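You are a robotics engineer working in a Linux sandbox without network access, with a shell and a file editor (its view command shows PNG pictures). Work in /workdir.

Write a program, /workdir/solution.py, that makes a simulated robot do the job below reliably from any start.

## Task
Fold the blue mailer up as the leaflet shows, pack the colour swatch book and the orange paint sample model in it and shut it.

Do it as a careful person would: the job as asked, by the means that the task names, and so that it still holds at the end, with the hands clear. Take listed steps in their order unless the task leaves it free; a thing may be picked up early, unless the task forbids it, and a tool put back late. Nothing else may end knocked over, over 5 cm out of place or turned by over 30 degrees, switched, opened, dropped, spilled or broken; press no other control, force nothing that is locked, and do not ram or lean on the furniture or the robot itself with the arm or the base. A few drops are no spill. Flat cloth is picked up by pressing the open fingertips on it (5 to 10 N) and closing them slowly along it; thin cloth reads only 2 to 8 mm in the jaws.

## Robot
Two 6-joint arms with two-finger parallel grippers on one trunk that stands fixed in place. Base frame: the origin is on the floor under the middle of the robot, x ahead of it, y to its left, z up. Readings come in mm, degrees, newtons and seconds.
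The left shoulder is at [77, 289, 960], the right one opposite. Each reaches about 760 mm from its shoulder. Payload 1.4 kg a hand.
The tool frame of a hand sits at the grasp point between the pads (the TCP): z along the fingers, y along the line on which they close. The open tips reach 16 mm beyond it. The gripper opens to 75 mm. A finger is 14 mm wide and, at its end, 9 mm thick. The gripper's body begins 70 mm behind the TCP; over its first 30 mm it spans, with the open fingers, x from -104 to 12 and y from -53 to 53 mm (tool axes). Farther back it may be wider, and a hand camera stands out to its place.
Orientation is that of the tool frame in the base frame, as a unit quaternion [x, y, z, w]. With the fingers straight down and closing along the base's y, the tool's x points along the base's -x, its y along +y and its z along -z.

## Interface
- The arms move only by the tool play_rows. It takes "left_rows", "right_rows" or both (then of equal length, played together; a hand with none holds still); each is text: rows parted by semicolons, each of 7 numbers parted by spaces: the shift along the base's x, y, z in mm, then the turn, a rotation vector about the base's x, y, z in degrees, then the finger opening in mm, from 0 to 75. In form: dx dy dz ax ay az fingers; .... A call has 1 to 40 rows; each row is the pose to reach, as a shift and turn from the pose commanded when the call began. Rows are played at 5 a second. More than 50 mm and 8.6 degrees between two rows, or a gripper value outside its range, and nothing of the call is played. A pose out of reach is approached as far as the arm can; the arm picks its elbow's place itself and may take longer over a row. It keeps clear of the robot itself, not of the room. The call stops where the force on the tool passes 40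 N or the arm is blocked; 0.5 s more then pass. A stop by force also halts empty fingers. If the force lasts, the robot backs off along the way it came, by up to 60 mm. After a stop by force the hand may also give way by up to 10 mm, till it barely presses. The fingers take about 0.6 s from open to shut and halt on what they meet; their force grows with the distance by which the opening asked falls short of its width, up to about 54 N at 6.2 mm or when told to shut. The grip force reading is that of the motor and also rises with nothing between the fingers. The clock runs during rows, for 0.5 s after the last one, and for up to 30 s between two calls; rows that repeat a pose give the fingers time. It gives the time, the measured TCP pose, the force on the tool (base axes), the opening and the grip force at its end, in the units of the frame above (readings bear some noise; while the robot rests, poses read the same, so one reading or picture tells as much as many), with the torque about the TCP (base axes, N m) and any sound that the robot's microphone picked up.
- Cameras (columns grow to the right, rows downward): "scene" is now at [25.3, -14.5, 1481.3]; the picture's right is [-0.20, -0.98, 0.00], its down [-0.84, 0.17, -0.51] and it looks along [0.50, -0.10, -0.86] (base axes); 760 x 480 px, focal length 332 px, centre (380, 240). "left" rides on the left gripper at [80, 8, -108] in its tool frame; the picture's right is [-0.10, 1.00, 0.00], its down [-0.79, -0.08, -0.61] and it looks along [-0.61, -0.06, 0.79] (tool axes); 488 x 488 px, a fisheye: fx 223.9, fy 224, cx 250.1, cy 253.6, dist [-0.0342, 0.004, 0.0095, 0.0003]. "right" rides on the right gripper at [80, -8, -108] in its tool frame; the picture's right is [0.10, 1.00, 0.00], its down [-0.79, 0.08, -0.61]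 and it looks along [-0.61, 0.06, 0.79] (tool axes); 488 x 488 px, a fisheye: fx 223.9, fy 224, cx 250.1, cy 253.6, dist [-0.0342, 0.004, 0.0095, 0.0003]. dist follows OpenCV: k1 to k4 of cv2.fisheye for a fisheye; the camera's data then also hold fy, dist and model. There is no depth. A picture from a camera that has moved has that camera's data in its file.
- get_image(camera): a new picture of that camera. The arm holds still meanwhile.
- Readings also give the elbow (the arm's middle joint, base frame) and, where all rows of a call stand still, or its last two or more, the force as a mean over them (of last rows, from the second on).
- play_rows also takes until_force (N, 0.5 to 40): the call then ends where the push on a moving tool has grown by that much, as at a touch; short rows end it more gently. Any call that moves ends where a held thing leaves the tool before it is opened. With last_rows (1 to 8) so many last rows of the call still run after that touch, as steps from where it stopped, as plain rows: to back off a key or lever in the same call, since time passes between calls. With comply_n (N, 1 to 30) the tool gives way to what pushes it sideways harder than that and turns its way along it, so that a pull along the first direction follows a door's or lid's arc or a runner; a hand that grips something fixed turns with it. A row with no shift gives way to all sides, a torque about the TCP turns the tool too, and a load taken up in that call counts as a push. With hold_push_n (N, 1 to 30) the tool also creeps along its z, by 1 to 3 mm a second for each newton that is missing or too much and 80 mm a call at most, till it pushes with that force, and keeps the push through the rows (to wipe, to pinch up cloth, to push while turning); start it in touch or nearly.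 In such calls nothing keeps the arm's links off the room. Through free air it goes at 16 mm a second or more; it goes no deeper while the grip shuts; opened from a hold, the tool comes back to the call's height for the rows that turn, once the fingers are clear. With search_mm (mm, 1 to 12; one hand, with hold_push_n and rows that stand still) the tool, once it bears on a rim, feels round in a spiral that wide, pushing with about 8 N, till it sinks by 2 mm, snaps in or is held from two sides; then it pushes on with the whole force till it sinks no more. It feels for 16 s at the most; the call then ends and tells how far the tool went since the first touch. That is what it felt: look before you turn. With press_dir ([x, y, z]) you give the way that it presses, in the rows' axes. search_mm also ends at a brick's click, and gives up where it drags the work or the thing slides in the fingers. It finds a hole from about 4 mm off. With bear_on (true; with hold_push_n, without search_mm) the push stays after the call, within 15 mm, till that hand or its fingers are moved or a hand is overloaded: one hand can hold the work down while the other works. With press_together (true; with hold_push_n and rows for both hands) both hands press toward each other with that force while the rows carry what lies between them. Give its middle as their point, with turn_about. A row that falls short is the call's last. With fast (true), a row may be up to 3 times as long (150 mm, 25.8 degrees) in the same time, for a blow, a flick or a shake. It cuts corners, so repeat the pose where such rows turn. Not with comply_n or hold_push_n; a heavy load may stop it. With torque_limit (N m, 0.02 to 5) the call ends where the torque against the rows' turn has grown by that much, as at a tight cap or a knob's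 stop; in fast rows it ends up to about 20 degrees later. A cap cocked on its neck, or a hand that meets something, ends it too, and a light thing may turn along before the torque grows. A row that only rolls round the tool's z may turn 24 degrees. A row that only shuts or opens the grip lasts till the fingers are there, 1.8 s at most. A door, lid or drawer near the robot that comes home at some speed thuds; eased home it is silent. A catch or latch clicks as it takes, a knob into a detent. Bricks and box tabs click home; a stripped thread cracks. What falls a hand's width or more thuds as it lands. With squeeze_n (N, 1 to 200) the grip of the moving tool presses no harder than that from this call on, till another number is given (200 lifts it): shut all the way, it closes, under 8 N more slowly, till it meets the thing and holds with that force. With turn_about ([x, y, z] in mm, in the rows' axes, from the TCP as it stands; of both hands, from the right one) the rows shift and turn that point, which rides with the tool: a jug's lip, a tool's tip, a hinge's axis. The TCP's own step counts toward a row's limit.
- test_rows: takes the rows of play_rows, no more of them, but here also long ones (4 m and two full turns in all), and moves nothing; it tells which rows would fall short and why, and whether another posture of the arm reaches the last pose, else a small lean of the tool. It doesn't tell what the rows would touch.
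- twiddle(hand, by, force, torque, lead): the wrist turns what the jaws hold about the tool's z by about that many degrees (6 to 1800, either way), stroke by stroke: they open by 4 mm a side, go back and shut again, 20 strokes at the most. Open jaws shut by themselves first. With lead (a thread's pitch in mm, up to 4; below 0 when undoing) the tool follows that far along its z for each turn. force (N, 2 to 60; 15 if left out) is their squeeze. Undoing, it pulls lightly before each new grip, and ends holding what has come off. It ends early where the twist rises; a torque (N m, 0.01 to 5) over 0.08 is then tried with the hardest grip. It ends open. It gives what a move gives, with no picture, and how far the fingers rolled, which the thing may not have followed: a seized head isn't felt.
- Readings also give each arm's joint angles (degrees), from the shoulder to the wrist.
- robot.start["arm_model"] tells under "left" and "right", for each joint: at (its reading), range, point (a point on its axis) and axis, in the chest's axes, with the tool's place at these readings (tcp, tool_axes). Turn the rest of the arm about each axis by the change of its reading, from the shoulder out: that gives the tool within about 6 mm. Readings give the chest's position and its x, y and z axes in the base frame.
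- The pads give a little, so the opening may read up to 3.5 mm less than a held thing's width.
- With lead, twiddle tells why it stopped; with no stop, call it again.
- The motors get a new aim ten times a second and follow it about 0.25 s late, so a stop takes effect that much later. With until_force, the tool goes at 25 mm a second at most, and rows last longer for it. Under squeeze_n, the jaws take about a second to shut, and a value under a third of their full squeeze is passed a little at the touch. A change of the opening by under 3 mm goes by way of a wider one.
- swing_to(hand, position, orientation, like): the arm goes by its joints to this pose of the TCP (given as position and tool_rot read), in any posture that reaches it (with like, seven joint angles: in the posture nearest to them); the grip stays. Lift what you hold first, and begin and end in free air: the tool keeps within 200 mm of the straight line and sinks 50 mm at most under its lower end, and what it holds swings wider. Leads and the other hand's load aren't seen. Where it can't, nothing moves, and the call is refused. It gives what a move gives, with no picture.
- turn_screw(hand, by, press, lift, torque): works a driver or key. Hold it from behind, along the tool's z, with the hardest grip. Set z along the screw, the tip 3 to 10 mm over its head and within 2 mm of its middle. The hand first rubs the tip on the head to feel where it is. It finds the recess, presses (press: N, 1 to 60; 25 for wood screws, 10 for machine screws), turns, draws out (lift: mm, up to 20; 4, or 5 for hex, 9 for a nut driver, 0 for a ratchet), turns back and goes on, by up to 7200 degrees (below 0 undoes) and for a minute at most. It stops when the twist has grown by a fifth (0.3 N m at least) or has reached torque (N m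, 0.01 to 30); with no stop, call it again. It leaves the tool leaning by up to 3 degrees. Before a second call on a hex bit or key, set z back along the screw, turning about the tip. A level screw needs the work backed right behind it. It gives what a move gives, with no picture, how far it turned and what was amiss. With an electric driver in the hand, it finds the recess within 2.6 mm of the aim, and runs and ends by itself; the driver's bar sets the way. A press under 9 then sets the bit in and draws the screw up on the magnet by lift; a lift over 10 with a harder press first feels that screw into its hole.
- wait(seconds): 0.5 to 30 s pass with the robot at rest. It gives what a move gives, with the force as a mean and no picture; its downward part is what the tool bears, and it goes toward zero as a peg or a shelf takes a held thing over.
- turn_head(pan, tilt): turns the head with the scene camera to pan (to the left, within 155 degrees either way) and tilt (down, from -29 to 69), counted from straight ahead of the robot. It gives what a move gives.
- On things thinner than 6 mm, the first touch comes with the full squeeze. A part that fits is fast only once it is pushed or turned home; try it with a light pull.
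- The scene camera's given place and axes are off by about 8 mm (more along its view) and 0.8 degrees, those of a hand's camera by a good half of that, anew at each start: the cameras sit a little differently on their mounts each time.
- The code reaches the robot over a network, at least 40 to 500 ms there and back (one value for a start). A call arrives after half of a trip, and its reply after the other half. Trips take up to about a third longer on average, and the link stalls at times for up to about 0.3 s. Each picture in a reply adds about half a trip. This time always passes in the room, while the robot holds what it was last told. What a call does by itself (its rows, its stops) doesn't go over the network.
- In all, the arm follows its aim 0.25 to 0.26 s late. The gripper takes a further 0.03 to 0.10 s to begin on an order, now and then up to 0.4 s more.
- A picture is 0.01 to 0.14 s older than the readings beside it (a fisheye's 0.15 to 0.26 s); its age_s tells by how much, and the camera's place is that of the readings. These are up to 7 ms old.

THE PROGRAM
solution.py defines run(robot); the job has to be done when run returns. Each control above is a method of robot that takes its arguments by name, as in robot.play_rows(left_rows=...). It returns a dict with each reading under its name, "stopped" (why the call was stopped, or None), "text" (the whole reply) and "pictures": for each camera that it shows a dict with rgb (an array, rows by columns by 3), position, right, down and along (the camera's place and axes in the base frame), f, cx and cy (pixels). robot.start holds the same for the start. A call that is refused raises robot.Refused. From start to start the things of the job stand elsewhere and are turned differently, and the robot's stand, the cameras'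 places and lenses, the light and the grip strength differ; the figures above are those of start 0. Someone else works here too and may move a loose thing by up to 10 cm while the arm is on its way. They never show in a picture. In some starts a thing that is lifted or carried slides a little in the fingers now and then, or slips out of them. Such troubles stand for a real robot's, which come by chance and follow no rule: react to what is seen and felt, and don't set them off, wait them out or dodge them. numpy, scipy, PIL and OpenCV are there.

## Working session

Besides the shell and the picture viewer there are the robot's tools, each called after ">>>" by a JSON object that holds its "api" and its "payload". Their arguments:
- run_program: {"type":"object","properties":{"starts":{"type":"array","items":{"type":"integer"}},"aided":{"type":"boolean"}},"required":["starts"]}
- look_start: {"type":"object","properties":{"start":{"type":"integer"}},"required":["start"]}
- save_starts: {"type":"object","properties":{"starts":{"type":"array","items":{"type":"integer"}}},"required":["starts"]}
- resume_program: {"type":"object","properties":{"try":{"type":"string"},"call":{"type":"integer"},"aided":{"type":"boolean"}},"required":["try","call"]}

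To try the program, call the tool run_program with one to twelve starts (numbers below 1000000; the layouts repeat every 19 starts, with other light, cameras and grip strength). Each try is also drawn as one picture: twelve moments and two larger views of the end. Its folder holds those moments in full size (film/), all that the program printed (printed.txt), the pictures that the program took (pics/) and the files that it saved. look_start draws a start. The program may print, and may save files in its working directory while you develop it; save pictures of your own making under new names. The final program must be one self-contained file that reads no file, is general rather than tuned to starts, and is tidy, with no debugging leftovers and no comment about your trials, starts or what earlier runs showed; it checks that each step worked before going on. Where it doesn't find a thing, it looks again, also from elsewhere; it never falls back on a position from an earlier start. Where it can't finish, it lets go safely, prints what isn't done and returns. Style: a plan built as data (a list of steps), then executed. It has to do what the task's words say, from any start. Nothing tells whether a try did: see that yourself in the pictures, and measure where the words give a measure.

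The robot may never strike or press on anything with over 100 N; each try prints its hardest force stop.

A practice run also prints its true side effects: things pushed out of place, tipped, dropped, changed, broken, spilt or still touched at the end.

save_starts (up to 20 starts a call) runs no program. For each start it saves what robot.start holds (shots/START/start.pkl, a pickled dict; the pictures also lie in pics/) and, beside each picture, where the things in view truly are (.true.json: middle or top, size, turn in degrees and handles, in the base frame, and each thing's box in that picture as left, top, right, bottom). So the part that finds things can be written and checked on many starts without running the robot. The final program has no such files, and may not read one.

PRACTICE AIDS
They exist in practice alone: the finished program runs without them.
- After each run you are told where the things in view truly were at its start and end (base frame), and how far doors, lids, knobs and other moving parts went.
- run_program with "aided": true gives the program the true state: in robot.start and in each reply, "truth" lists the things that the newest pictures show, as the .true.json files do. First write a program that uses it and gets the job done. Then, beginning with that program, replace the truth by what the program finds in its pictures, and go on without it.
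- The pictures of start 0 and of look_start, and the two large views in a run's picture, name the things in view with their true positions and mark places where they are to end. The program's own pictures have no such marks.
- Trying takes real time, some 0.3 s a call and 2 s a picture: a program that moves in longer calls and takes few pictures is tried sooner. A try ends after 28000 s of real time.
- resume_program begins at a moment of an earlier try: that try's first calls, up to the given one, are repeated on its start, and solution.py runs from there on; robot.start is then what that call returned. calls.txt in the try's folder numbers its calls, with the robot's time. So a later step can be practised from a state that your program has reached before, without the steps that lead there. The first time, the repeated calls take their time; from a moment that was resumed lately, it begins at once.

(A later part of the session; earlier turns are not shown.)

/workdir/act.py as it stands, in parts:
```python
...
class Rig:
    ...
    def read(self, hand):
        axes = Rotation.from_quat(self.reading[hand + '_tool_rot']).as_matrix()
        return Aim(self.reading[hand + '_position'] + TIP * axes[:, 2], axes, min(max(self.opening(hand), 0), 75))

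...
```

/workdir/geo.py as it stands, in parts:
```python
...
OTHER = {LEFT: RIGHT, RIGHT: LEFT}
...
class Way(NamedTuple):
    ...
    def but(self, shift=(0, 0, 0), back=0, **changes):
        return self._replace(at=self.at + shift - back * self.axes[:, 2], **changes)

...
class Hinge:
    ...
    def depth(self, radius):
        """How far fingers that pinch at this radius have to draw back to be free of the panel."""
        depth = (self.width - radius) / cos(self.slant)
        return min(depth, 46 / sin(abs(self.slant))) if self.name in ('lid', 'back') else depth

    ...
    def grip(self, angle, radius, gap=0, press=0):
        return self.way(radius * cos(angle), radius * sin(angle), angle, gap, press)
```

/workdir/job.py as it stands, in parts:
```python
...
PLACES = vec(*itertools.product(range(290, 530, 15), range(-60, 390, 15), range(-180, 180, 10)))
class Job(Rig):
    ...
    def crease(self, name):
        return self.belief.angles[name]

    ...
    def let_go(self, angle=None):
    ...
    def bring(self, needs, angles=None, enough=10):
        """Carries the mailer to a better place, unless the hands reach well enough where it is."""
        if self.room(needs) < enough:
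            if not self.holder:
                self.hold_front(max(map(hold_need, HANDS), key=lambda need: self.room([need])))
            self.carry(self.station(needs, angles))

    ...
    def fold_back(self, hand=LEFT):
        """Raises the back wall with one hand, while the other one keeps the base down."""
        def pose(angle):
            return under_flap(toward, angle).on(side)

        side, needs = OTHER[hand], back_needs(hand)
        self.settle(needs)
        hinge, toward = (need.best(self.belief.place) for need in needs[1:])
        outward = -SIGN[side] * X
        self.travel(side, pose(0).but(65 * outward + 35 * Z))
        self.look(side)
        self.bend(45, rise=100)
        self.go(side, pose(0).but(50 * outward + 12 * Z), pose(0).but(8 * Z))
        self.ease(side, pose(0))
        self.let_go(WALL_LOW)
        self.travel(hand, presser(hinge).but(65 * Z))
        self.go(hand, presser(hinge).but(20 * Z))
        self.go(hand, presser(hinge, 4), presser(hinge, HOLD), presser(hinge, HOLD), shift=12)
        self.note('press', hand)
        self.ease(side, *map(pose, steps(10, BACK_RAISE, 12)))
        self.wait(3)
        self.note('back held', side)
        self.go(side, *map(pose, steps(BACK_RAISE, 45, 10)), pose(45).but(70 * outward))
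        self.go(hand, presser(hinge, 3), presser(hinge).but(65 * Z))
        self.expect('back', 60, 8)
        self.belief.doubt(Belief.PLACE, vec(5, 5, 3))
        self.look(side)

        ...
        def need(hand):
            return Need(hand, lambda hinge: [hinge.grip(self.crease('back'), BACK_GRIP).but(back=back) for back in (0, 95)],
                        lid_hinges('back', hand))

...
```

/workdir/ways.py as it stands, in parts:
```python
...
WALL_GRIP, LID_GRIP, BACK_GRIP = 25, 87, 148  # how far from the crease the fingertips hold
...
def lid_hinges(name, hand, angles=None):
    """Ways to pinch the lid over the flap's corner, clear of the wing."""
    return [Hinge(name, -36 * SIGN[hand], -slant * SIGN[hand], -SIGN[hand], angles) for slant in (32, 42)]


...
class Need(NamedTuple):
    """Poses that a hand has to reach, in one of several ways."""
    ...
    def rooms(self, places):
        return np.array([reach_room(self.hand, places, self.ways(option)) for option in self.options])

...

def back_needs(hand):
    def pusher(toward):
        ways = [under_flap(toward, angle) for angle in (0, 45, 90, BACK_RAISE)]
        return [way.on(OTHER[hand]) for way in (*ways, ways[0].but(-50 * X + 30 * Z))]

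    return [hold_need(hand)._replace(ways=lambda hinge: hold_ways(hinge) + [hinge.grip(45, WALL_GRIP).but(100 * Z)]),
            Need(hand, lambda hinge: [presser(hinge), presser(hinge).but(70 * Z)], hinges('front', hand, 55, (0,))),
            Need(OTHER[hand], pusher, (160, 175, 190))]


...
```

```bash
cd /workdir && sed -n 250,460p job.py; cat dev.py dry.py lg
```

```text
        """Bends the back wall far over, so that it stays up."""
        def need(hand):
            return Need(hand, lambda hinge: [hinge.grip(self.crease('back'), BACK_GRIP).but(back=back) for back in (0, 95)],
                        lid_hinges('back', hand))

        first = max(map(need, HANDS), key=lambda need: self.room([need]))
        self.park(OTHER[first.hand])
        self.pinch(first.hand, first.best(self.belief.place), BACK_GRIP)
        self.bend(80)
        self.bring([Need(first.hand, lambda _: [self.hinge.grip(a, BACK_GRIP).but(back=back) for a, back in ((88, 95), (115, 0), (BACK_FOLD, 0))]),
                    hold_need(OTHER[first.hand])], {'front': 75, 'back': 80})
        self.bend(BACK_FOLD, 1)
        self.wait(8)
        self.note('back over', first.hand)
        self.let_go(88)
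        self.look(first.hand)

    def fold_ear(self, side, end):
        def pose(angle, out=0, up=0):
            return behind_ear(end, self.crease(end), angle).but(vec(-out, 0, up)).on(side)

        self.settle(side_needs(side))
        self.bend(88, HOLD)
        self.travel(side, pose(-15, 45, 20))
        self.look(side)
        start = max(self.crease(f'{side} {end} ear') - 25, -15)
        self.go(side, pose(start, 25), pose(start))
        self.ease(side, *map(pose, steps(start + 5, EAR_FOLD, 16)))
        self.wait(7)
        self.note('ear held', side)
        self.ease(side, pose(EAR_FOLD - 25), pose(EAR_FOLD - 55), keep=.5)
        self.go(side, *map(pose, steps(EAR_FOLD - 55, 45, 15)), pose(45, 25, 10), pose(45, 50, 30))
        self.expect(f'{side} {end} ear', 80, 10)
        self.look(side)

    def fold_side(self, side):
        def beside(x, z):
            return at_side(x, z, 48, forward=0).on(side)

        self.settle(side_needs(side))
        self.travel(side, beside(-240, 35))
        self.look(side)
        firm = self.crease(OTHER[side] + ' outer') > 80
        self.bend(86 if firm else 64, rise=70)
        self.go(side, beside(-235, 18), beside(-188, 18))
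        self.bend(88 if firm else 76, HOLD)
        self.ease(side, *[under_side(a).on(side) for a in steps(15, 65, 11)])
        self.note('side 65', side)
        self.bend(88, HOLD)
        self.ease(side, *[under_side(a).on(side) for a in steps(65, 90, 13)])
        self.ease(side, *[rolling(a).on(side) for a in steps(0, 90, 16)])
        for name, angle, spread in (('outer', 88, 4), ('top', 80, 12), ('inner', 10, 8)):
            self.expect(f'{side} {name}', angle, spread)
        self.look(side)
        self.note('roll 90', side)
        for start, angle in ((85, 135), (135, 160), (160, 178)):
            self.ease(side, *[rolling(a).on(side) for a in steps(start, angle, 13)])
            self.note(f'roll {angle}', side)
        self.go(side, *[at_side(-85, 19, 0, gap).on(side) for gap in (8, 0, 0, 0)])
        self.note('squeeze', side)
        self.go(side, *[at_side(-85, z, 0, 30).on(side) for z in (19, 19, 19, 90)])
        for name, angle in (('outer', 90), ('top', 80), ('inner', 100)):
            self.expect(f'{side} {name}', angle, 6)
        self.note('let go', side)
        closing = side_needs(side)[2].best(self.belief.place)
        self.travel(side, on_wall(closing, 100).on(side))
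        self.look(side)
        self.ease(side, *[on_wall(closing, z).on(side) for z in (80, 71)])
        for press in (5, 16):
            self.go(side, *[on_wall(closing, 65, press).on(side)] * 3, steady=True)
            self.note('press %d' % press, side)
        self.go(side, on_wall(closing, 65, 3).on(side), on_wall(closing, 110).on(side))
        self.expect('back', 88, 3)
        self.look(side)

    def pack(self, name):
        size, (middle, yaw) = ITEMS[name], self.find_item(name)
        rest = vec(0, -3, CARD / 2 + 4 + (ITEMS['book'][2] if name == 'model' else 0))
        options = list(itertools.product((-30, -15, 0, 15, 30), (1, -1)))
        world = place_frame(np.zeros(3), 0)

        def room(hand, option, turn):
            pick = item_grip(option, middle + (4 - size[2] / 2 - TABLE) * Z, yaw + turn)
            return min(reach_room(hand, np.zeros((1, 3)), [pick, pick.but(90 * Z)])[0], 20 - abs(option[0]) / 5), \
                Need(hand, lambda _: [item_grip(option, rest + up * Z, 0) for up in (0, 90)])

        choices = [(hand, option, turn) for hand in HANDS for option in options for turn in (0, 180) if room(hand, option, turn)[0] > 5]

        def merit(choice):
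            first, need = room(*choice)
            return min(first, need.rooms(self.belief.place[None]).max())

        hand, option, turn = max(choices, key=merit)
        if self.holder:
            self.park(OTHER[self.holder])
            self.bring([room(hand, option, turn)[1], *self.lid_needs()])
            self.park(self.let_go(90))
        self.travel(hand, item_grip(option, middle + 70 * Z, yaw + turn, 75), world)
        middle, seen = self.find_item(name, hand)
        pick = item_grip(option, middle + (4 - size[2] / 2) * Z, seen + 180 * round((yaw + turn - seen) / 180), 70)
        self.play(hand, [self.aim(hand, way, world) for way in (pick.but(25 * Z), pick, pick)], shift=20)
        self.play(hand, [self.aim(hand, pick.but(gap=0), world)] * 4, squeeze_n=20)
        self.play(hand, [self.aim(hand, pick.but(90 * Z, gap=0), world)])
        self.note('picked', hand)
        self.travel(hand, item_grip(option, rest + 85 * Z, 0))
        self.look(hand)
        self.ease(hand, item_grip(option, rest + 70 * Z, 0))
        self.go(hand, item_grip(option, rest + 2 * Z, 0), item_grip(option, rest + 2 * Z, 0), steady=True, shift=20)
        self.note('set', hand)
        self.go(hand, *[item_grip(option, rest + up * Z, 0, size[1] + 10) for up in (2, 2, 2, 100)], steady=True, squeeze_n=200)
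        self.park(hand)

    def lid_needs(self):
        return wing_needs(LEFT, {'back': 88}, 62) + wing_needs(RIGHT, {'back': 88}) + tuck_needs(RIGHT)

    def fold_wing(self, side):
        def pose(angle, out=0):
            return behind_wing(self.belief.angles, angle).but(-out * X).on(side)

        hand, needs = OTHER[side], wing_needs(side, self.belief.angles, 62 * (side == LEFT))
        self.bring(self.lid_needs(), enough=5)
        if self.holder:
            self.park(self.let_go())
        self.look('scene')
        self.pinch(hand, needs[0].best(self.belief.place), LID_GRIP)
        self.bend(0, 6)
        self.travel(side, pose(-20, 45))
        self.look(side)
        start = max(self.crease(f'{side} wing') - 30, -20)
        self.go(side, pose(start, 25), pose(start))
        self.ease(side, *map(pose, steps(start + 5, WING_FOLD, 16)))
        self.wait(7)
        self.note('wing held', side)
        self.ease(side, pose(WING_FOLD - 25), pose(WING_FOLD - 55), keep=.5)
        self.go(side, *map(pose, steps(WING_FOLD - 55, 55, 15)), pose(55, 60))
        self.expect(f'{side} wing', 92, 10)
        self.look(side)

    def fold_flap(self, hand=RIGHT):
        other = OTHER[hand]
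        self.park(other)
        self.bend(62, 5)
        self.wait(4)
        self.note('lid 62', hand)
        self.let_go(40)
        self.park(hand)
        back, lid = self.crease('back'), self.crease('lid')
        self.travel(other, on_lid(back, lid - 10).but(back=45).on(other))
        self.look(other)
        back, lid = self.crease('back'), self.crease('lid')
        self.note('lid rest', other)
        self.go(other, on_lid(back, lid - 10).on(other))
        self.ease(other, *[on_lid(back, a).on(other) for a in steps(lid, 88, 10)])
        self.go(other, *[on_lid(back, 88).but(press=10).on(other)] * 2)
        self.expect('lid', 88, 4)
        self.note('lid down', other)
        self.travel(hand, on_flap(back, 88, -10, across=30).but(back=40).on(hand))
        self.look(hand)
        self.ease(hand, *[on_flap(back, np.interp(a, [40, 78], [88, 81]), a, across=30).on(hand) for a in steps(-15, 78, 13)])
        self.wait(5)
        self.note('flap held', hand)
        self.go(hand, on_flap(back, 84, 55, across=30).on(hand), on_flap(back, 88, 25, across=30).but(-75 * X, 25).on(hand))
        self.go(other, *[on_lid(back, a).on(other) for a in steps(88, 40, 12)], on_lid(back, 40).but(back=50).on(other))
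        self.expect('lid', 53, 10)
        self.expect('flap', 46, 10)
        self.belief.doubt(Belief.PLACE, vec(5, 5, 3))
        self.look(other)

    def tuck(self, hand=RIGHT, most=116):
        other = OTHER[hand]
        option = tuck_needs(hand)[0].best(self.belief.place)
        self.travel(other, backstop(option).but(12 * Y, 80).on(other))
        self.look(other)
        self.go(other, backstop(option).but(12 * Y + 12 * Z).on(other))
        self.ease(other, backstop(option).but(5 * Y + 5 * Z).on(other), backstop(option).but(3 * Z).on(other))
        self.go(other, *[backstop(option, 12).on(other)] * 3, steady=True)
        self.note('backstop', other)
        back, lid, flap = (self.crease(name) for name in ('back', 'lid', 'flap'))
        self.travel(hand, on_flap(back, lid, flap - 15).but(back=30).on(hand))
        self.look(hand)
        back, lid, flap = (self.crease(name) for name in ('back', 'lid', 'flap'))
        self.go(hand, on_flap(back, lid, flap - 8).on(hand))
        for a in steps(flap - 5, most, 11):
            self.ease(hand, on_flap(np.interp(a, [flap, 90], [back, 90]), np.interp(a, [flap, 90], [lid, 50]), a).on(hand))
            self.note('tuck %.0f' % a, hand)
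        for a in (55, 59, 63):
            self.ease(hand, on_flap(90, a, 114, 37).on(hand))
            self.note('down %.0f' % a, hand)
        self.go(hand, on_flap(90, 63, 100, 30).on(hand), on_flap(90, 63, 80, 10).but(25 * Z).on(hand))
        self.note('in', hand)
        self.go(other, backstop(option, 2).on(other), backstop(option).but(10 * Y, 100).on(other))
        self.park(other)
        self.expect('lid', 62, 10)
        self.expect('flap', 105, 12)
        self.look('scene')

    def shut(self, hand=RIGHT):
        back, lid = self.crease('back'), self.crease('lid')
        self.travel(hand, on_lid(back, lid - 5, 80, 0).but(back=30).on(hand))
        self.look(hand)
        self.ease(hand, *[on_lid(90, a, 80, 0).on(hand) for a in steps(lid - 5, 90, 7)])
        self.go(hand, *[on_lid(90, 91, 80, 0).but(press=8).on(hand)] * 2)
        self.note('shut', hand)
        self.wait(15)
        self.go(hand, on_lid(90, 90, 80, 0).on(hand), on_lid(90, 60, 80, 0).but(back=40).on(hand))
        self.park(hand)
        self.expect('lid', 85, 8)
        self.expect('flap', 88, 10)
        self.look('scene')
"""development hooks: truth, logging, dry runs"""
import os, re, sys, pickle, contextlib, traceback, json
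from job import *
np.set_printoptions(precision=1, suppress=True, linewidth=200)
TRUE = {'front': 'front wall', 'back': 'back wall', 'lid': 'lid', 'flap': 'tuck flap'}
SHORT = {'front': 'F', 'back': 'B', 'lid': 'lid', 'flap': 'fl'}
for s in HANDS:
    for a, b, c in (('front ear', 'front ear', 'fe'), ('back ear', 'back ear', 'be'), ('outer', 'outer wall', 'o'), ('top', 'wall top', 't'), ('inner', 'inner wall', 'i'), ('wing', 'lid wing', 'w')):
        TRUE[f'{s} {a}'] = f'{s} {b}'; SHORT[f'{s} {a}'] = s[0] + c
LAY={0:((473,72,-33),(483,-290),(714,-79),238),1:((414,288,150),(344,-154),(650,-18),212),2:((333,200,-67),(428,-204),(657,-66),209),3:((411,312,-73),(467,-37),(689,52),234),4:((452,178,-66),(565,-257),(734,-140),292),5:((428,197,-106),(488,-260),(702,-92),234),6:((481,114,-77),(439,-228),(740,8),330),7:((377,293,-120),(530,-124),(724,-44),228),8:((421,258,-178),(321,-143),(689,-2),202),9:((462,254,-53),(515,-42),(730,40),234),10:((439,159,-115),(492,-192),(702,-120),244),11:((512,85,43),(438,-191),(756,-76),273),12:((490,245,-73),(508,-141),(766,65),340),13:((310,294,-123),(444,-134),(666,17),190),14:((427,276,-70),(468,-93),(724,100),292),15:((366,271,-47),(305,0),(586,8),177),16:((379,108,-80),(571,-200),(695,-162),292),17:((429,126,138),(391,-288),(650,-120),190),18:((461,132,-63),(504,-222),(740,-56),324)}
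def ints(v): return ' '.join('%.0f' % x for x in v)
class Hooks:
    oracle = True
    def __init__(s, robot):
        s.dry = getattr(robot, 'dry', False) is True; s.truth = {}; s.log = []; s.n = 0; s.looks = []
        s.heed(robot.start); super().__init__(robot)
        if s.oracle and s.truth: s.tell()
    def command(s, hand, way, pose=None): return super().command(hand, way._replace(press=0) if s.dry else way, pose)
    def heed(s, r):
        for t in r.get('truth') or []: s.truth[t['name'].replace('blue mailer ', '')] = t
    def call(s, control, **k):
        r = super().call(control, **k); s.n += 1; s.heed(r)
        s.log.append((control, k, {a: b for a, b in r.items() if a != 'pictures'}))
        for l in r.get('text', '').split('\n'):
            if re.search('click|sound|heard|thud|crack', l): print(s.n, 'SOUND', l[:100])
        if r.get('stopped') and 'left the tool' not in r['stopped']: print(s.n, 'STOP', r['stopped'][:75])
        return r
    def true_state(s):
        m = s.truth['blue mailer']; return vec(*m['centre'][:2], m['yaw']), {k: s.truth[v]['now'] for k, v in TRUE.items() if v in s.truth}
    def tell(s):
        p, a = s.true_state(); b = s.belief; b.assume(Belief.PLACE, p, vec(.4, .4, .35)); b.assume(Belief.HEIGHT, 741.25, .1)
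        for k, v in a.items(): b.assume(Belief.CREASE[k], v, .6)
    def look(s, camera):
        s.track()
        if s.dry: s.n += 1; s.robot.r['t'] += 2; return 1
        v = s.view(camera); b = s.belief
        s.looks.append(dict(n=s.n, cam=camera, pic=s.last_pic, mean=b.mean.copy(), cov=b.cov.copy(), mount=dict(b.mount), nominal=b.nominal, truth=dict(s.truth), reading={k: x for k, x in s.reading.items() if k not in ('pictures', 'truth', 'text')}))
        s.tell(); old = s.where(camera).at if camera in HANDS else 0; sh = b.fit(v)
        if sh < .6 or camera in HANDS and abs(s.where(camera).at - old).max() > 7: print(s.n, 'look', camera, '%.2f' % sh, (s.where(camera).at - old) if camera in HANDS else '')
        s.anchor(); return sh
    def view(s, camera):
        get = s.robot.get_image
        class R:
            def __getattr__(_, n): return getattr(real, n)
            def get_image(_, **k): r = get(**k); s.last_pic = r['pictures'][camera]; return r
        real = s.robot; s.robot = R()
        try: return super().view(camera)
        finally: s.robot = real
    def free_places(s, P, ang):
        _, tr, lf, ed = LAY[start_number() % 19]; T = panel_frames(ang)
        pts = lambda names: np.concatenate([into(T[n], np.c_[PANELS[n].outline, 0 * PANELS[n].outline[:, 0]]) for n in names])
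        Rm = Rotation.from_euler('z', P[:, 2:], degrees=True).as_matrix()[:, None, :2, :2]; W = lambda p: (Rm @ p[None, :, :2, None])[..., 0] + P[:, None, :2]
        a = pts(PANELS); low = W(a[a[:, 2] < 30]); b = W(pts(['base'])); a = W(a)
        return P[(a[..., 0].max(1) < lf[0] - 10) & (a[..., 0].min(1) > 165) & (b[..., 0].min(1) > ed + 15) & (abs(low - tr).max(2).min(1) > 100)]
    def find_item(s, name, hand=None):
        if hand and not s.dry: s.look(hand)
        t = s.truth[{'book': 'colour swatch book', 'model': 'orange paint sample model'}[name]]; return vec(*t['centre']), t['yaw']
    said = {}
    def note(s, tag, hand=None):
        if s.dry: return print(' ', tag) if tag.startswith('station') and os.environ.get('V') else None
        if tag.startswith('station'): return
        out = f'{s.n} {tag}'
        if hand:
            f = s.belief.pose[:3, :3].T @ s.reading.get(hand + '_mean force', s.reading[hand + '_force'])
            out += f' {hand[0]}[{ints(s.where(hand).at)}] F[{ints(f)}] op{s.opening(hand):.0f}'
        if 'blue mailer' in s.truth:
            p, a = s.true_state(); d = s.belief.pose[:2, :2].T @ (p[:2] - s.belief.place[:2]); m = s.truth['blue mailer']
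            out += f' err[{ints(d)} y{wrap(p[2] - s.belief.place[2]):.0f}]' + (f' z{m["centre"][2] - 741:.0f} t{m["tilt"]}' if m['tilt'] or m['centre'][2] > 743 else '')
            ch = {k: v for k, v in a.items() if abs(v - s.said.get(k, 0)) > 2.5 or tag.isupper() and abs(v) > 2.5}; s.said = {**s.said, **ch}
            out += ' | ' + ' '.join(f'{SHORT[k]}={v:.0f}' for k, v in ch.items())
        print(out)
    def save(s):
        pickle.dump(s.log, open('log.pkl', 'wb')); pickle.dump(s.looks, open('looks.pkl', 'wb'))
def start_number(): return int(os.environ.get('ST') or re.findall(r'start(\d+)', os.getcwd())[-1])
def main(robot, cls, fs):
    j = type('Dev', (Hooks, cls), {})(robot); f = fs[start_number()] if isinstance(fs, dict) else fs
    if j.dry: return f(j)
    with open('log.txt', 'w', buffering=1) as o, contextlib.redirect_stdout(o):
        try: f(j)
        except BaseException as e:
            print('FAILED', repr(e)[:200], [f'{t.name}:{t.lineno}' for t in traceback.extract_tb(e.__traceback__)[1:]])
            try: j.note('END'); j.view('scene')
            except BaseException: pass
        finally:
            print('t', j.reading['t']); j.save()
            if not os.environ.get('SEE'): robot.turn_head(pan=150, tilt=-25)
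"""offline kinematic dry run: python3 dry.py START..."""
import sys,os,pickle,json,traceback
from geo import *
import solution
class Fake:
    dry=True
    class Refused(Exception): pass
    def __init__(s,st):
        S=pickle.load(open(f'shots/{st%19}/start.pkl','rb')); T={}
        for c in ['scene','left','right']:
            for t in json.load(open(f'shots/{st%19}/pics/000_{c}.true.json'))['things']: T[t['name']]=t
        s.start=dict(S,truth=list(T.values())); s.r=dict(S); s.n=0; s.bad={}
    def set(s,h,p,R,g):
        q,m=solve_joints(h,p+16*R[:,2],R); w=[t.name+':%d'%t.lineno for t in traceback.extract_stack() if t.filename.endswith(('job.py','ways.py','solution.py'))][-1]
        if m<3 and m<s.bad.get(w,[9])[0]: s.bad[w]=(round(float(m)),h,np.round(q))
        s.r[h+'_position']=list(p); s.r[h+'_tool_rot']=Rotation.from_matrix(R).as_quat(); s.r[h+'_opening']=max(g,2)
    def play_rows(s,**k):
        s.n+=1
        for h in HANDS:
            if h+'_rows' in k:
                p,R=np.array(s.r[h+'_position']),Rotation.from_quat(s.r[h+'_tool_rot']).as_matrix(); rows=[np.array(r.split(),float) for r in k[h+'_rows'].split(';')]; last=np.zeros(7)
                for v in rows:
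                    assert np.linalg.norm(v[:3]-last[:3])<=50 and np.linalg.norm(rotvec(spin(v[3:6])@spin(last[3:6]).T))<=8.6,(v,last); last=v
                    s.set(h,p+v[:3],spin(v[3:6])@R,v[6])
        s.r['t']+=len(rows)*.2+.8; return dict(s.r)
    def wait(s,seconds): s.r['t']+=seconds; return dict(s.r)
    def __getattr__(s,n): return lambda **k:dict(s.r)
for st in sys.argv[1:]:
    os.environ['ST']=st; f=Fake(int(st))
    try: solution.run(f)
    except Exception as e: print('FAILED',repr(e),[f'{t.name}:{t.lineno}' for t in traceback.extract_tb(e.__traceback__)[2:]])
    for k,v in list(f.bad.items())[:8]: print('  ',k,*v)
    print(st,'dry',f.n,'calls',round(f.r['t']),'s')
#!/bin/bash
# lg N [from] : logs of the last N runs
for r in $(ls -d /workdir/runs/* | tail -${1:-1}); do echo $r; cut -c1-190 $r/log.txt | sed 's/want \[[^]]*\]//; s/  */ /g' | tail -n +${2:-1}; done; date +%H:%M
```

```bash
cd /workdir && cat eye.py
```

```text
from geo import *

# ---------------------------------------------------------------- pictures


class View:
    """A picture with its lens. A camera is a frame with x to the right, y down and z along the view."""

    def __init__(self, name, picture):
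        self.name = name
        self.given = frame(np.c_[picture['right'], picture['down'], picture['along']], picture['position'])
        self.focal, self.centre = vec(picture['f'], picture.get('fy', picture['f'])), vec(picture['cx'], picture['cy'])
        self.dist = picture.get('dist')
        rgb = picture['rgb'].astype(np.float32)
        light = rgb.sum(2)
        table = (light > np.percentile(light, 70)) & (abs(rgb[..., 2] - rgb[..., 0]) < .1 * light)
        self.rgb = rgb / np.median(rgb[table] if table.sum() > 1000 else rgb[light > np.percentile(light, 70)], 0)
        self.light, self.blue = self.rgb.mean(2), self.rgb[..., 2] - self.rgb[..., 0]

    def project(self, camera, points):
        local = out_of(camera, points)
        if self.dist is None:
            return self.centre + self.focal * local[..., :2] / np.maximum(local[..., 2:], 1)
        radius = np.hypot(local[..., 0], local[..., 1]) + 1e-9
        angle = np.arctan2(radius, local[..., 2])
        return self.centre + self.focal * local[..., :2] * (angle * self.stretch(angle) / radius)[..., None]

    def stretch(self, angle):
        return np.polyval([*self.dist[::-1], 1], angle ** 2)

    def rays(self, camera, pixels):
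        flat = (pixels - self.centre) / self.focal
        if self.dist is None:
            return unit(np.c_[flat, np.ones(len(flat))]) @ camera[:3, :3].T
        angle = bent = np.linalg.norm(flat, axis=1)
        for _ in range(8):
            angle = bent / self.stretch(np.minimum(angle, 1.4))
        return np.c_[unit(flat) * np.sin(angle)[:, None], np.cos(angle)] @ camera[:3, :3].T

    def on_plane(self, camera, pixels, height):
        rays = self.rays(camera, pixels)
        return camera[:3, 3] + rays * ((height - camera[2, 3]) / np.minimum(rays[:, 2], -1e-3))[:, None]

    def holds(self, pixels, border=4):
        return ((pixels > border) & (pixels < vec(*self.light.shape[::-1]) - 1 - border)).all(-1)


def sample(image, pixels):
    return map_coordinates(image, [pixels[..., 1], pixels[..., 0]], order=1)


def nudged(camera, change):
    return camera @ frame(spin(change[3:]), change[:3])


def peak_offset(before, peak, after):
    return np.clip(.5 * (before - after) / np.minimum(before - 2 * peak + after, -1e-6), -.5, .5)


def find_mount(view, nominal, gap):
    """Where a hand's camera truly sits on its gripper, from the outline of the fingers in its picture."""
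    points, directions = [], []
    for side in (1, -1):
        corners = vec((-44.9, 0, -56), (-6.6, 0, 0), (6.9, 0, 0), (6.9, 2.52, 0), (6.9, 7.28, -27.2), (6.9, 20.2, -58.3))
        corners = (corners + gap / 2 * Y) * (1, side, 1)
        for a, b, count in zip(corners, corners[1:], (14, 3, 1, 10, 12)):
            points += [a + (b - a) * share for share in (np.arange(count) + .7) / (count + .4)]
            directions += [side * unit(b - a)] * count
    points, directions, change = np.array(points), np.array(directions), np.zeros(6)
    for reach in (16, 10, 5, 3, 2):
        pixels = view.project(nudged(nominal, change), points)
        along = view.project(nudged(nominal, change), points + .3 * directions) - pixels
        normal = unit(np.c_[along[:, 1], -along[:, 0]])
        offsets = np.arange(-reach - 2, reach + 2.01, .5)
        light = sample(view.light, pixels[:, None] + offsets[:, None] * normal[:, None]) + .04
        dark = np.median(sample(view.light, pixels - 3 * normal)) + .04
        rise = light[:, 6:-2] + light[:, 5:-3] - light[:, 3:-5] - light[:, 2:-6]
        rise *= (light[:, :-8] < 1.7 * dark) & (light[:, 8:] > 1.35 * light[:, :-8])
        rows, best = np.arange(len(points)), rise[:, 1:-1].argmax(1) + 1
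        found = rise[rows, best] > .4 * dark
        shift = offsets[4:-4][best] + .5 * peak_offset(*(rise[rows, best + k] for k in (-1, 0, 1)))
        edge = pixels + normal * shift[:, None]

        def misfit(x):
            return np.r_[2 * ((view.project(nudged(nominal, x), points) - edge) * normal).sum(1)[found],
                         x[:3] / 4, x[3:] / .46]

        change = least_squares(misfit, change, loss='soft_l1', f_scale=max(1, reach / 4)).x
    return change, (abs(misfit(change)[:-6]) < 1.5).sum() / len(points)


# ---------------------------------------------------------------- the mailer's edges in a picture

def rim_table():
    """Points along the outlines: panel, place, outward normal and the panel across a crease (or -1)."""
    rows = []
    for index, panel in enumerate(PANELS.values()):
        a, b = panel.outline, np.roll(panel.outline, -1, 0)
        sense = np.sign(np.sum(a[:, 0] * b[:, 1] - a[:, 1] * b[:, 0]))
        for start, edge in zip(a, b - a):
            length = np.linalg.norm(edge)
            normal = sense * vec(edge[1], -edge[0]) / length
            for run in np.linspace(3, length - 3, int(length / 4)) if length > 8 else ():
                point = start + edge * run / length
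                across = [k for k, other in enumerate(PANELS.values())
                          if k != index and inside((point + normal)[None], other.outline)[0]]
                rows.append([index, *point, *normal, (across + [-1])[0]])
    return np.array(rows)


def carried_by(name):
    return [] if name == 'base' else carried_by(PANELS[name].parent) + [name]


RIM = rim_table()
MOVES_WITH = np.array([[crease in carried_by(name) for crease in CREASES] for name in PANELS])


def ray_hits(origin, rays, frames):
    """The distance along each ray to each panel."""
    hits = []
    for matrix, panel in zip(frames, PANELS.values()):
        start, local = out_of(matrix, origin), rays @ matrix[:3, :3]
        run = -start[2] / np.where(abs(local[:, 2]) < 1e-9, 1e-9, local[:, 2])
        hits.append(np.where((run > 0) & inside(start[:2] + local[:, :2] * run[:, None], panel.outline), run, np.inf))
    return np.array(hits)


class Edges(NamedTuple):
    panel: np.ndarray
    point: np.ndarray
    outward: np.ndarray
    along: np.ndarray
    plain: np.ndarray  # whether something other than blue card lies beyond the edge


def visible_edges(camera, frames):
    panel, across, eye = RIM[:, 0].astype(int), RIM[:, 5].astype(int), camera[:3, 3]
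    matrix = frames[panel]
    normal, outward = matrix[:, :3, 2], np.einsum('nij,nj->ni', matrix[:, :3, :2], RIM[:, 3:5])
    point = np.einsum('nij,nj->ni', matrix[:, :3, :2], RIM[:, 1:3]) + matrix[:, :3, 3]
    sight = unit(eye - point)
    facing = (sight * normal).sum(1)
    point = point + CARD / 2 * normal * np.sign(facing)[:, None]
    bent = (frames[across][:, :3, 2] * normal).sum(1) < .9
    shown = np.flatnonzero((abs(facing) > .12) & ((across < 0) | bent) & (sight @ camera[:3, 2] < -.3))

    def behind(targets):
        hits = ray_hits(eye, unit(targets - eye), frames)
        hits[panel[shown], np.arange(len(shown))] = np.inf
        return hits.min(0) - np.linalg.norm(point[shown] - eye, axis=1)

    shown = shown[behind(point[shown] - 2 * outward[shown]) > -3]
    depth = behind(point[shown] + 3 * outward[shown] / np.maximum(abs(facing[shown]), .4)[:, None])
    cut = (across[shown] < 0) & ((sight * outward).sum(1)[shown] > .25)
    keep = depth > np.where(across[shown] < 0, 8, -6)
    plain, shown = (np.isinf(depth) | cut)[keep], shown[keep]
    return Edges(panel[shown], point[shown], outward[shown], np.cross(normal, outward)[shown], plain)


def trace_edges(view, camera, edges, reach):
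    """Looks across each edge: its normal in the picture, how far off it is, whether it's found or at least in view."""
    pixels = view.project(camera, edges.point)
    along = unit(view.project(camera, edges.point + .5 * edges.along) - pixels)
    normal = np.c_[along[:, 1], -along[:, 0]]
    normal *= np.sign((normal * (view.project(camera, edges.point + .5 * edges.outward) - pixels)).sum(1))[:, None]
    offsets = np.arange(-reach - 3, reach + 3.01, .5)
    grid = pixels[:, None, None] + offsets[:, None, None] * normal[:, None, None] + \
        vec(-2, 0, 2)[:, None] * along[:, None, None]
    blue, light = sample(view.blue, grid).mean(2), sample(view.light, grid).mean(2)
    card = blue > .3 * (light + .05)
    dark = (blue < .2 * (light + .05)) & (light < .33)
    fall = (blue[:, 4:-8] + blue[:, 5:-7] - blue[:, 7:-5] - blue[:, 8:-4]) / 2
    fall /= np.maximum(blue[:, 2:-10], blue[:, 10:-2]) + .04
    fall = np.where(edges.plain[:, None], fall * ~dark[:, 12:], 2.5 * abs(fall) * (card[:, 12:] & card[:, 8:-4]))
    fall *= card[:, :-12] & card[:, 2:-10]
    offsets, rows, last = offsets[6:-6], np.arange(len(pixels)), fall.shape[1] - 2
    best = np.clip((np.minimum(fall, .6) + .1 * fall - .15 * abs(offsets) / reach).argmax(1), 1, last)
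    for _ in range(3):
        best = np.clip(best - 1 + np.argmax([fall[rows, best + k] for k in (-1, 0, 1)], 0), 1, last)
    before, peak, after = (fall[rows, best + k] for k in (-1, 0, 1))
    middle = dark.shape[1] // 2
    in_view = view.holds(pixels) & ~dark[:, middle - 6:middle + 7].any(1)
    found = (peak > .22) & (peak >= before) & (peak >= after)
    return normal, offsets[best] + .5 * peak_offset(before, peak, after), found, in_view


# ---------------------------------------------------------------- what is believed

class Belief:
    """A Kalman filter over the mailer's place and creases and the errors of the scene camera and the arms."""
    PLACE, HEIGHT, SCENE = [0, 1, 3], 2, np.arange(21, 27)
    CREASE = {name: 4 + k for k, name in enumerate(CREASES)}
    JOINTS = {LEFT: np.arange(27, 33), RIGHT: np.arange(33, 39)}
    POSTURE = {LEFT: np.arange(39, 45), RIGHT: np.arange(45, 51)}  # the part that holds near one posture only
    POSTURE_SPREAD = vec(.35, .35, .4, .5, .45, .45)

    def __init__(self, table_height):
        self.mean, self.cov, self.mount, self.nominal = np.zeros(51), np.eye(51), {}, {}
        self.assume(self.HEIGHT, table_height + CARD / 2, 1)
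        self.assume(self.SCENE, 0, vec(6, 6, 10, .8, .8, .8))
        for hand in HANDS:
            self.assume(self.JOINTS[hand], 0, vec(1, 1.5, 1.5, 2.5, 2.5, 2.5))
            self.assume(self.POSTURE[hand], 0, self.POSTURE_SPREAD)

    def assume(self, index, value, spread):
        self.mean[index] = value
        self.cov[index, :] = 0
        self.cov[:, index] = 0
        self.cov[index, index] = np.square(spread)

    def doubt(self, index, spread):
        self.cov[index, index] += np.square(spread)

    def observe(self, rows, misses, spread):
        gain = self.cov @ rows.T @ np.linalg.inv(rows @ self.cov @ rows.T + spread ** 2 * np.eye(len(rows)))
        self.mean, self.cov = self.mean + gain @ misses, self.cov - gain @ rows @ self.cov

    @property
    def place(self):
        return self.mean[self.PLACE]

    @property
    def pose(self):
        return frame(spin(Z * self.mean[3]), self.mean[:3])

    @property
    def angles(self):
        return dict(zip(CREASES, self.mean[4:21]))

    def frames(self):
        return {name: self.pose @ matrix for name, matrix in panel_frames(self.angles).items()}

    def offsets(self, hand):
        return self.mean[self.JOINTS[hand]] + self.mean[self.POSTURE[hand]]

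    def camera(self, view):
        """The true frame of a picture's camera, and its shift and turn for a change of each belief."""
        motion = np.zeros((6, len(self.mean)))
        if view.name not in HANDS:
            camera = nudged(view.given, self.mean[self.SCENE])
            motion[:, self.SCENE] = np.kron(np.eye(2), camera[:3, :3])
            return camera, motion
        hand, read = view.name, view.given @ np.linalg.inv(self.nominal[view.name])
        q = solve_joints(hand, read[:3, 3], read[:3, :3])[0] + self.offsets(hand)
        motion[:, self.JOINTS[hand]] = motion[:, self.POSTURE[hand]] = jacobian(hand, q, self.mount[hand][:3, 3])
        tip, axes = hand_pose(hand, q)
        return frame(axes, tip) @ self.mount[hand], motion

    def measure(self, view, reach):
        """The visible edges, how they shift in the picture with each belief, and what the picture shows of them."""
        (camera, motion), frames = self.camera(view), self.frames()
        edges = visible_edges(camera, np.array(list(frames.values())))
        normal, miss, found, in_view = trace_edges(view, camera, edges, reach)
        pixels = view.project(camera, edges.point)
        slope = np.stack([((view.project(camera, edges.point + .1 * v) - pixels) * normal).sum(1) * 10
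                          for v in np.eye(3)], 1)
        rows = -np.c_[slope, np.cross(edges.point - camera[:3, 3], slope) * RAD] @ motion
        rows[:, :3], rows[:, 3] = slope, np.cross(edges.point - self.mean[:3], slope)[:, 2] * RAD
        for k, name in enumerate(CREASES):
            axis = frames[name][:3, :3] @ np.cross(PANELS[name].outward, Z)
            lever = edges.point - into(frames[name], PANELS[name].crease)
            rows[:, 4 + k] = np.cross(lever, slope) @ axis * RAD * MOVES_WITH[edges.panel, k]
        return edges, rows, miss, found, in_view

    def fit(self, view, reaches=(24, 16, 10, 6, 4, 3, 2.5)):
        """Takes in a picture. Gives the share of the plain edges in view that lie where they are now believed to."""
        if view.name in HANDS:
            self.assume(self.POSTURE[view.name], 0, self.POSTURE_SPREAD)
        prior, information = self.mean.copy(), np.linalg.inv(self.cov)
        for reach in reaches:
            edges, rows, miss, found, in_view = self.measure(view, reach if view.name in HANDS else .6 * reach + .5)
            change = np.zeros(len(prior))
            for scale in reach / vec(1, 2, 3, 4, 4):
                weight = found * np.where(edges.plain, 1, .4) / (1 + ((miss - rows @ change) / scale) ** 2)
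                weight /= max(1.5, reach / 2) ** 2
                total = information + rows.T * weight @ rows
                change = np.linalg.solve(total, rows.T * weight @ miss + information @ (prior - self.mean))
            self.mean = self.mean + change
        self.cov = np.linalg.inv(total)
        telling = in_view & edges.plain
        return (found & telling & (abs(miss) < 1.5)).sum() / max(telling.sum(), 20)
```

View /workdir/start0/pics/000_scene.png

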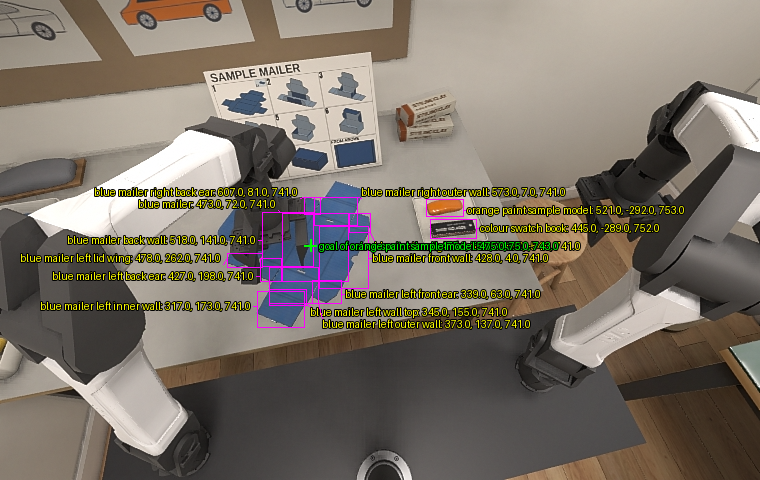

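```bash
cd /workdir && python3 - <<'E'
s=open('dry.py').read()
s=s.replace("        s.r['t']+=len(rows)*.2+.8; return dict(s.r)","        if k.get('squeeze_n',200)<16: s.r[h0+'_opening']=69\n        s.r['t']+=len(rows)*.2+.8; return dict(s.r)").replace("            if h+'_rows' in k:\n","            if h+'_rows' in k:\n                h0=h\n")
open('dry.py','w').write(s)
E
time V=1 python3 dry.py 4 0 6 18
```

```text
  station [440. 180. -20.] 20 from [452. 178. -66.]
  station [ 395.  180. -110.] 18 from [440. 180. -20.]
FAILED Trouble("a pose is out of the right arm's reach") ['main:77', 'whole:15', 'set_back:257', 'pinch:119', 'travel:165', 'command:18', 'command:94']
4 dry 51 calls 140 s
  station [473.  72. -33.] 29 from [473.  72. -33.]
  station [ 425.   75. -110.] 17 from [473.  72. -33.]
FAILED Trouble("a pose is out of the right arm's reach") ['main:77', 'whole:15', 'set_back:257', 'pinch:119', 'travel:165', 'command:18', 'command:94']
0 dry 50 calls 144 s
  station [470.  90. -40.] 18 from [481. 114. -77.]
  station [ 440.   90. -120.] 17 from [470.  90. -40.]
  station [ 485.   90. -130.] 8 from [ 440.    90.1 -120. ]
  station [ 455.  105. -100.] 20 from [ 485.   90. -130.]
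  station [425. 105. -90.] 20 from [ 455.2  105.  -100. ]
  station [440.   0. -90.] 14 from [425.2 105.  -90.1]
   lift_edge:88 -1 left [ 14.  70.  51.  89.  59. -66.]
   lift_edge:90 -1 left [ 14.  69.  53.  89.  59. -66.]
6 dry 326 calls 757 s
  station [455. 135. -20.] 25 from [461. 132. -63.]
  station [ 455.  135. -120.] 17 from [455. 135. -20.]
FAILED Trouble("a pose is out of the right arm's reach") ['main:77', 'whole:15', 'set_back:257', 'pinch:119', 'travel:165', 'command:18', 'command:94']
   lift_edge:88 3 left [ 17.  67.  59.  85.  63. -53.]
18 dry 52 calls 142 s
real	0m24.859s
user	0m24.265s
sys	0m0.755s
```

```bash
cd /workdir && cat > st4.py <<'E'
from job import *
np.set_printoptions(precision=0,suppress=True,linewidth=200)
def show(name,needs):
    room=np.min([n.rooms(PLACES).max(0) for n in needs],0)
    print(name)
    for yaw in range(-180,180,20):
        k=np.flatnonzero(PLACES[:,2]==yaw); b=k[room[k].argmax()]
        if room[b]>3: print('  ',PLACES[b],round(room[b]),(room[k]>8).sum())
if __name__=='__main__':
  for h in HANDS:
    n1=Need(h,lambda hg:[hg.grip(60,BACK_GRIP).but(back=b) for b in (0,hg.depth(BACK_GRIP)+26)],lid_hinges('back',h))
    n2=Need(h,lambda hg:[hg.grip(60,BACK_GRIP).but(back=b) for b in (0,hg.depth(BACK_GRIP)+26)]+[hg.grip(a,BACK_GRIP) for a in (90,120,152)],lid_hinges('back',h))
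    show(h+' pinch',[n1]); show(h+' all',[n2]); show(h+' pinch+back',[n1,*back_needs(LEFT)])
E
python3 st4.py
```

```text
left pinch
   [290. -60. -80.] 9 1
   [290. -60. -60.] 40 95
   [365. -60. -40.] 47 272
   [485. -45. -20.] 56 370
   [515.  75.   0.] 57 327
   [515. -60.  20.] 43 240
   [515.  60.  40.] 37 203
   [515. 375.  60.] 29 93
   [515. 375.  80.] 28 21
left all
   [515. -60. -40.] 23 50
   [515. 240. -20.] 29 129
   [515. 375.   0.] 27 142
   [470. 375.  20.] 23 50
   [290. 375.  40.] 5 0
left pinch+back
right pinch
   [ 515.   45. -180.] 57 328
   [ 485.   45. -160.] 56 440
   [ 380.  135. -140.] 53 426
   [ 290.  165. -120.] 46 217
   [ 290.  120. -100.] 15 9
   [515. -60. 140.] 37 82
   [515.  15. 160.] 43 227
right all
   [ 515.  -60. -160.] 20 29
   [ 515.   90. -140.] 23 51
right pinch+back
   [ 380.   60. -160.] 13 40
   [ 380.  -30. -140.] 29 264
   [ 380.   75. -120.] 29 162
```

```bash
cd /workdir && python3 - <<'E'
s=open('ways.py').read()
s=s.replace("""            Need(OTHER[hand], pusher, (160, 175, 190))]
""","""            Need(OTHER[hand], pusher, (160, 175, 190)), lid_need(OTHER[hand], 'back', BACK_GRIP, 58)]
""")
s=s.replace("""def back_needs(hand):""","""def lid_need(hand, name, radius, angle, angles=None):
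    return Need(hand, lambda hinge: [hinge.grip(angle, radius).but(back=back) for back in (0, hinge.depth(radius) + 26)],
                lid_hinges(name, hand, angles))


def back_needs(hand):""")
open('ways.py','w').write(s)
s=open('job.py').read()
s=s.replace("for need in needs[1:])\n        outward","for need in needs[1:3])\n        outward")
s=s.replace("""        def need(hand):
            return Need(hand, lambda hinge: [hinge.grip(self.crease('back'), BACK_GRIP).but(back=back) for back in (0, 95)],
                        lid_hinges('back', hand))

        first = max(map(need, HANDS), key=lambda need: self.room([need]))
""","""        first = max((lid_need(hand, 'back', BACK_GRIP, self.crease('back')) for hand in HANDS), key=lambda need: self.room([need]))
        self.bring([first], enough=3)
        if self.holder:
            self.let_go()
""")
open('job.py','w').write(s)
E
time V=1 python3 dry.py 4 0 6 18
```

```text
  station [440. 180. -20.] 20 from [452. 178. -66.]
  station [ 410.  105. -120.] 16 from [440. 180. -20.]
  station [ 515.   60. -120.] 10 from [ 410.  105. -120.]
  station [ 500.   30. -120.] 19 from [ 515.   60. -120.]
  station [425.  90. -90.] 18 from [ 499.9   30.1 -120. ]
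  station [440.   0. -90.] 14 from [424.9  90.  -90. ]
4 dry 325 calls 756 s
  station [473.  72. -33.] 29 from [473.  72. -33.]
  station [ 395.   75. -120.] 22 from [473.  72. -33.]
  station [ 515.   60. -120.] 10 from [ 395.    75.  -119.9]
  station [ 500.   30. -120.] 19 from [ 515.   60. -120.]
  station [425.  90. -90.] 18 from [ 500.    30.  -119.8]
  station [440.   0. -90.] 14 from [425.  90. -90.]
0 dry 325 calls 766 s
  station [470.  90. -40.] 18 from [481. 114. -77.]
  station [ 455.  105. -130.] 1 from [470.  90. -40.]
  station [ 485.  105. -130.] 8 from [ 455.   105.1 -130. ]
  station [ 455.  105. -100.] 20 from [ 485.   105.  -130.1]
  station [425. 105. -90.] 20 from [ 455.1  105.  -100. ]
  station [440.   0. -90.] 14 from [425.3 105.  -90.1]
   lift_edge:88 -1 left [ 14.  70.  51.  89.  59. -66.]
   lift_edge:90 -1 left [ 14.  69.  53.  89.  59. -66.]
   carry:174 1 left [  14.   33.  105.   40.   72. -117.]
   bend:161 1 left [  14.   33.  105.   39.   72. -117.]
   let_go:184 -1 left [  12.   28.  102.   49.   72. -119.]
   pinch:119 -2 left [  11.   17.  118.   44.   72. -120.]
6 dry 326 calls 755 s
  station [455. 135. -20.] 25 from [461. 132. -63.]
  station [ 440.  105. -130.] 10 from [455. 135. -20.]
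  station [ 485.  105. -130.] 8 from [ 440.1  105.  -130. ]
  station [ 455.  105. -100.] 20 from [ 485.  105. -130.]
  station [425. 105. -90.] 20 from [455.  105.  -99.9]
  station [440.   0. -90.] 14 from [424.8 105.  -89.8]
   lift_edge:88 3 left [ 17.  67.  59.  85.  63. -53.]
18 dry 326 calls 753 s
real	0m52.460s
user	0m51.132s
sys	0m1.390s
```

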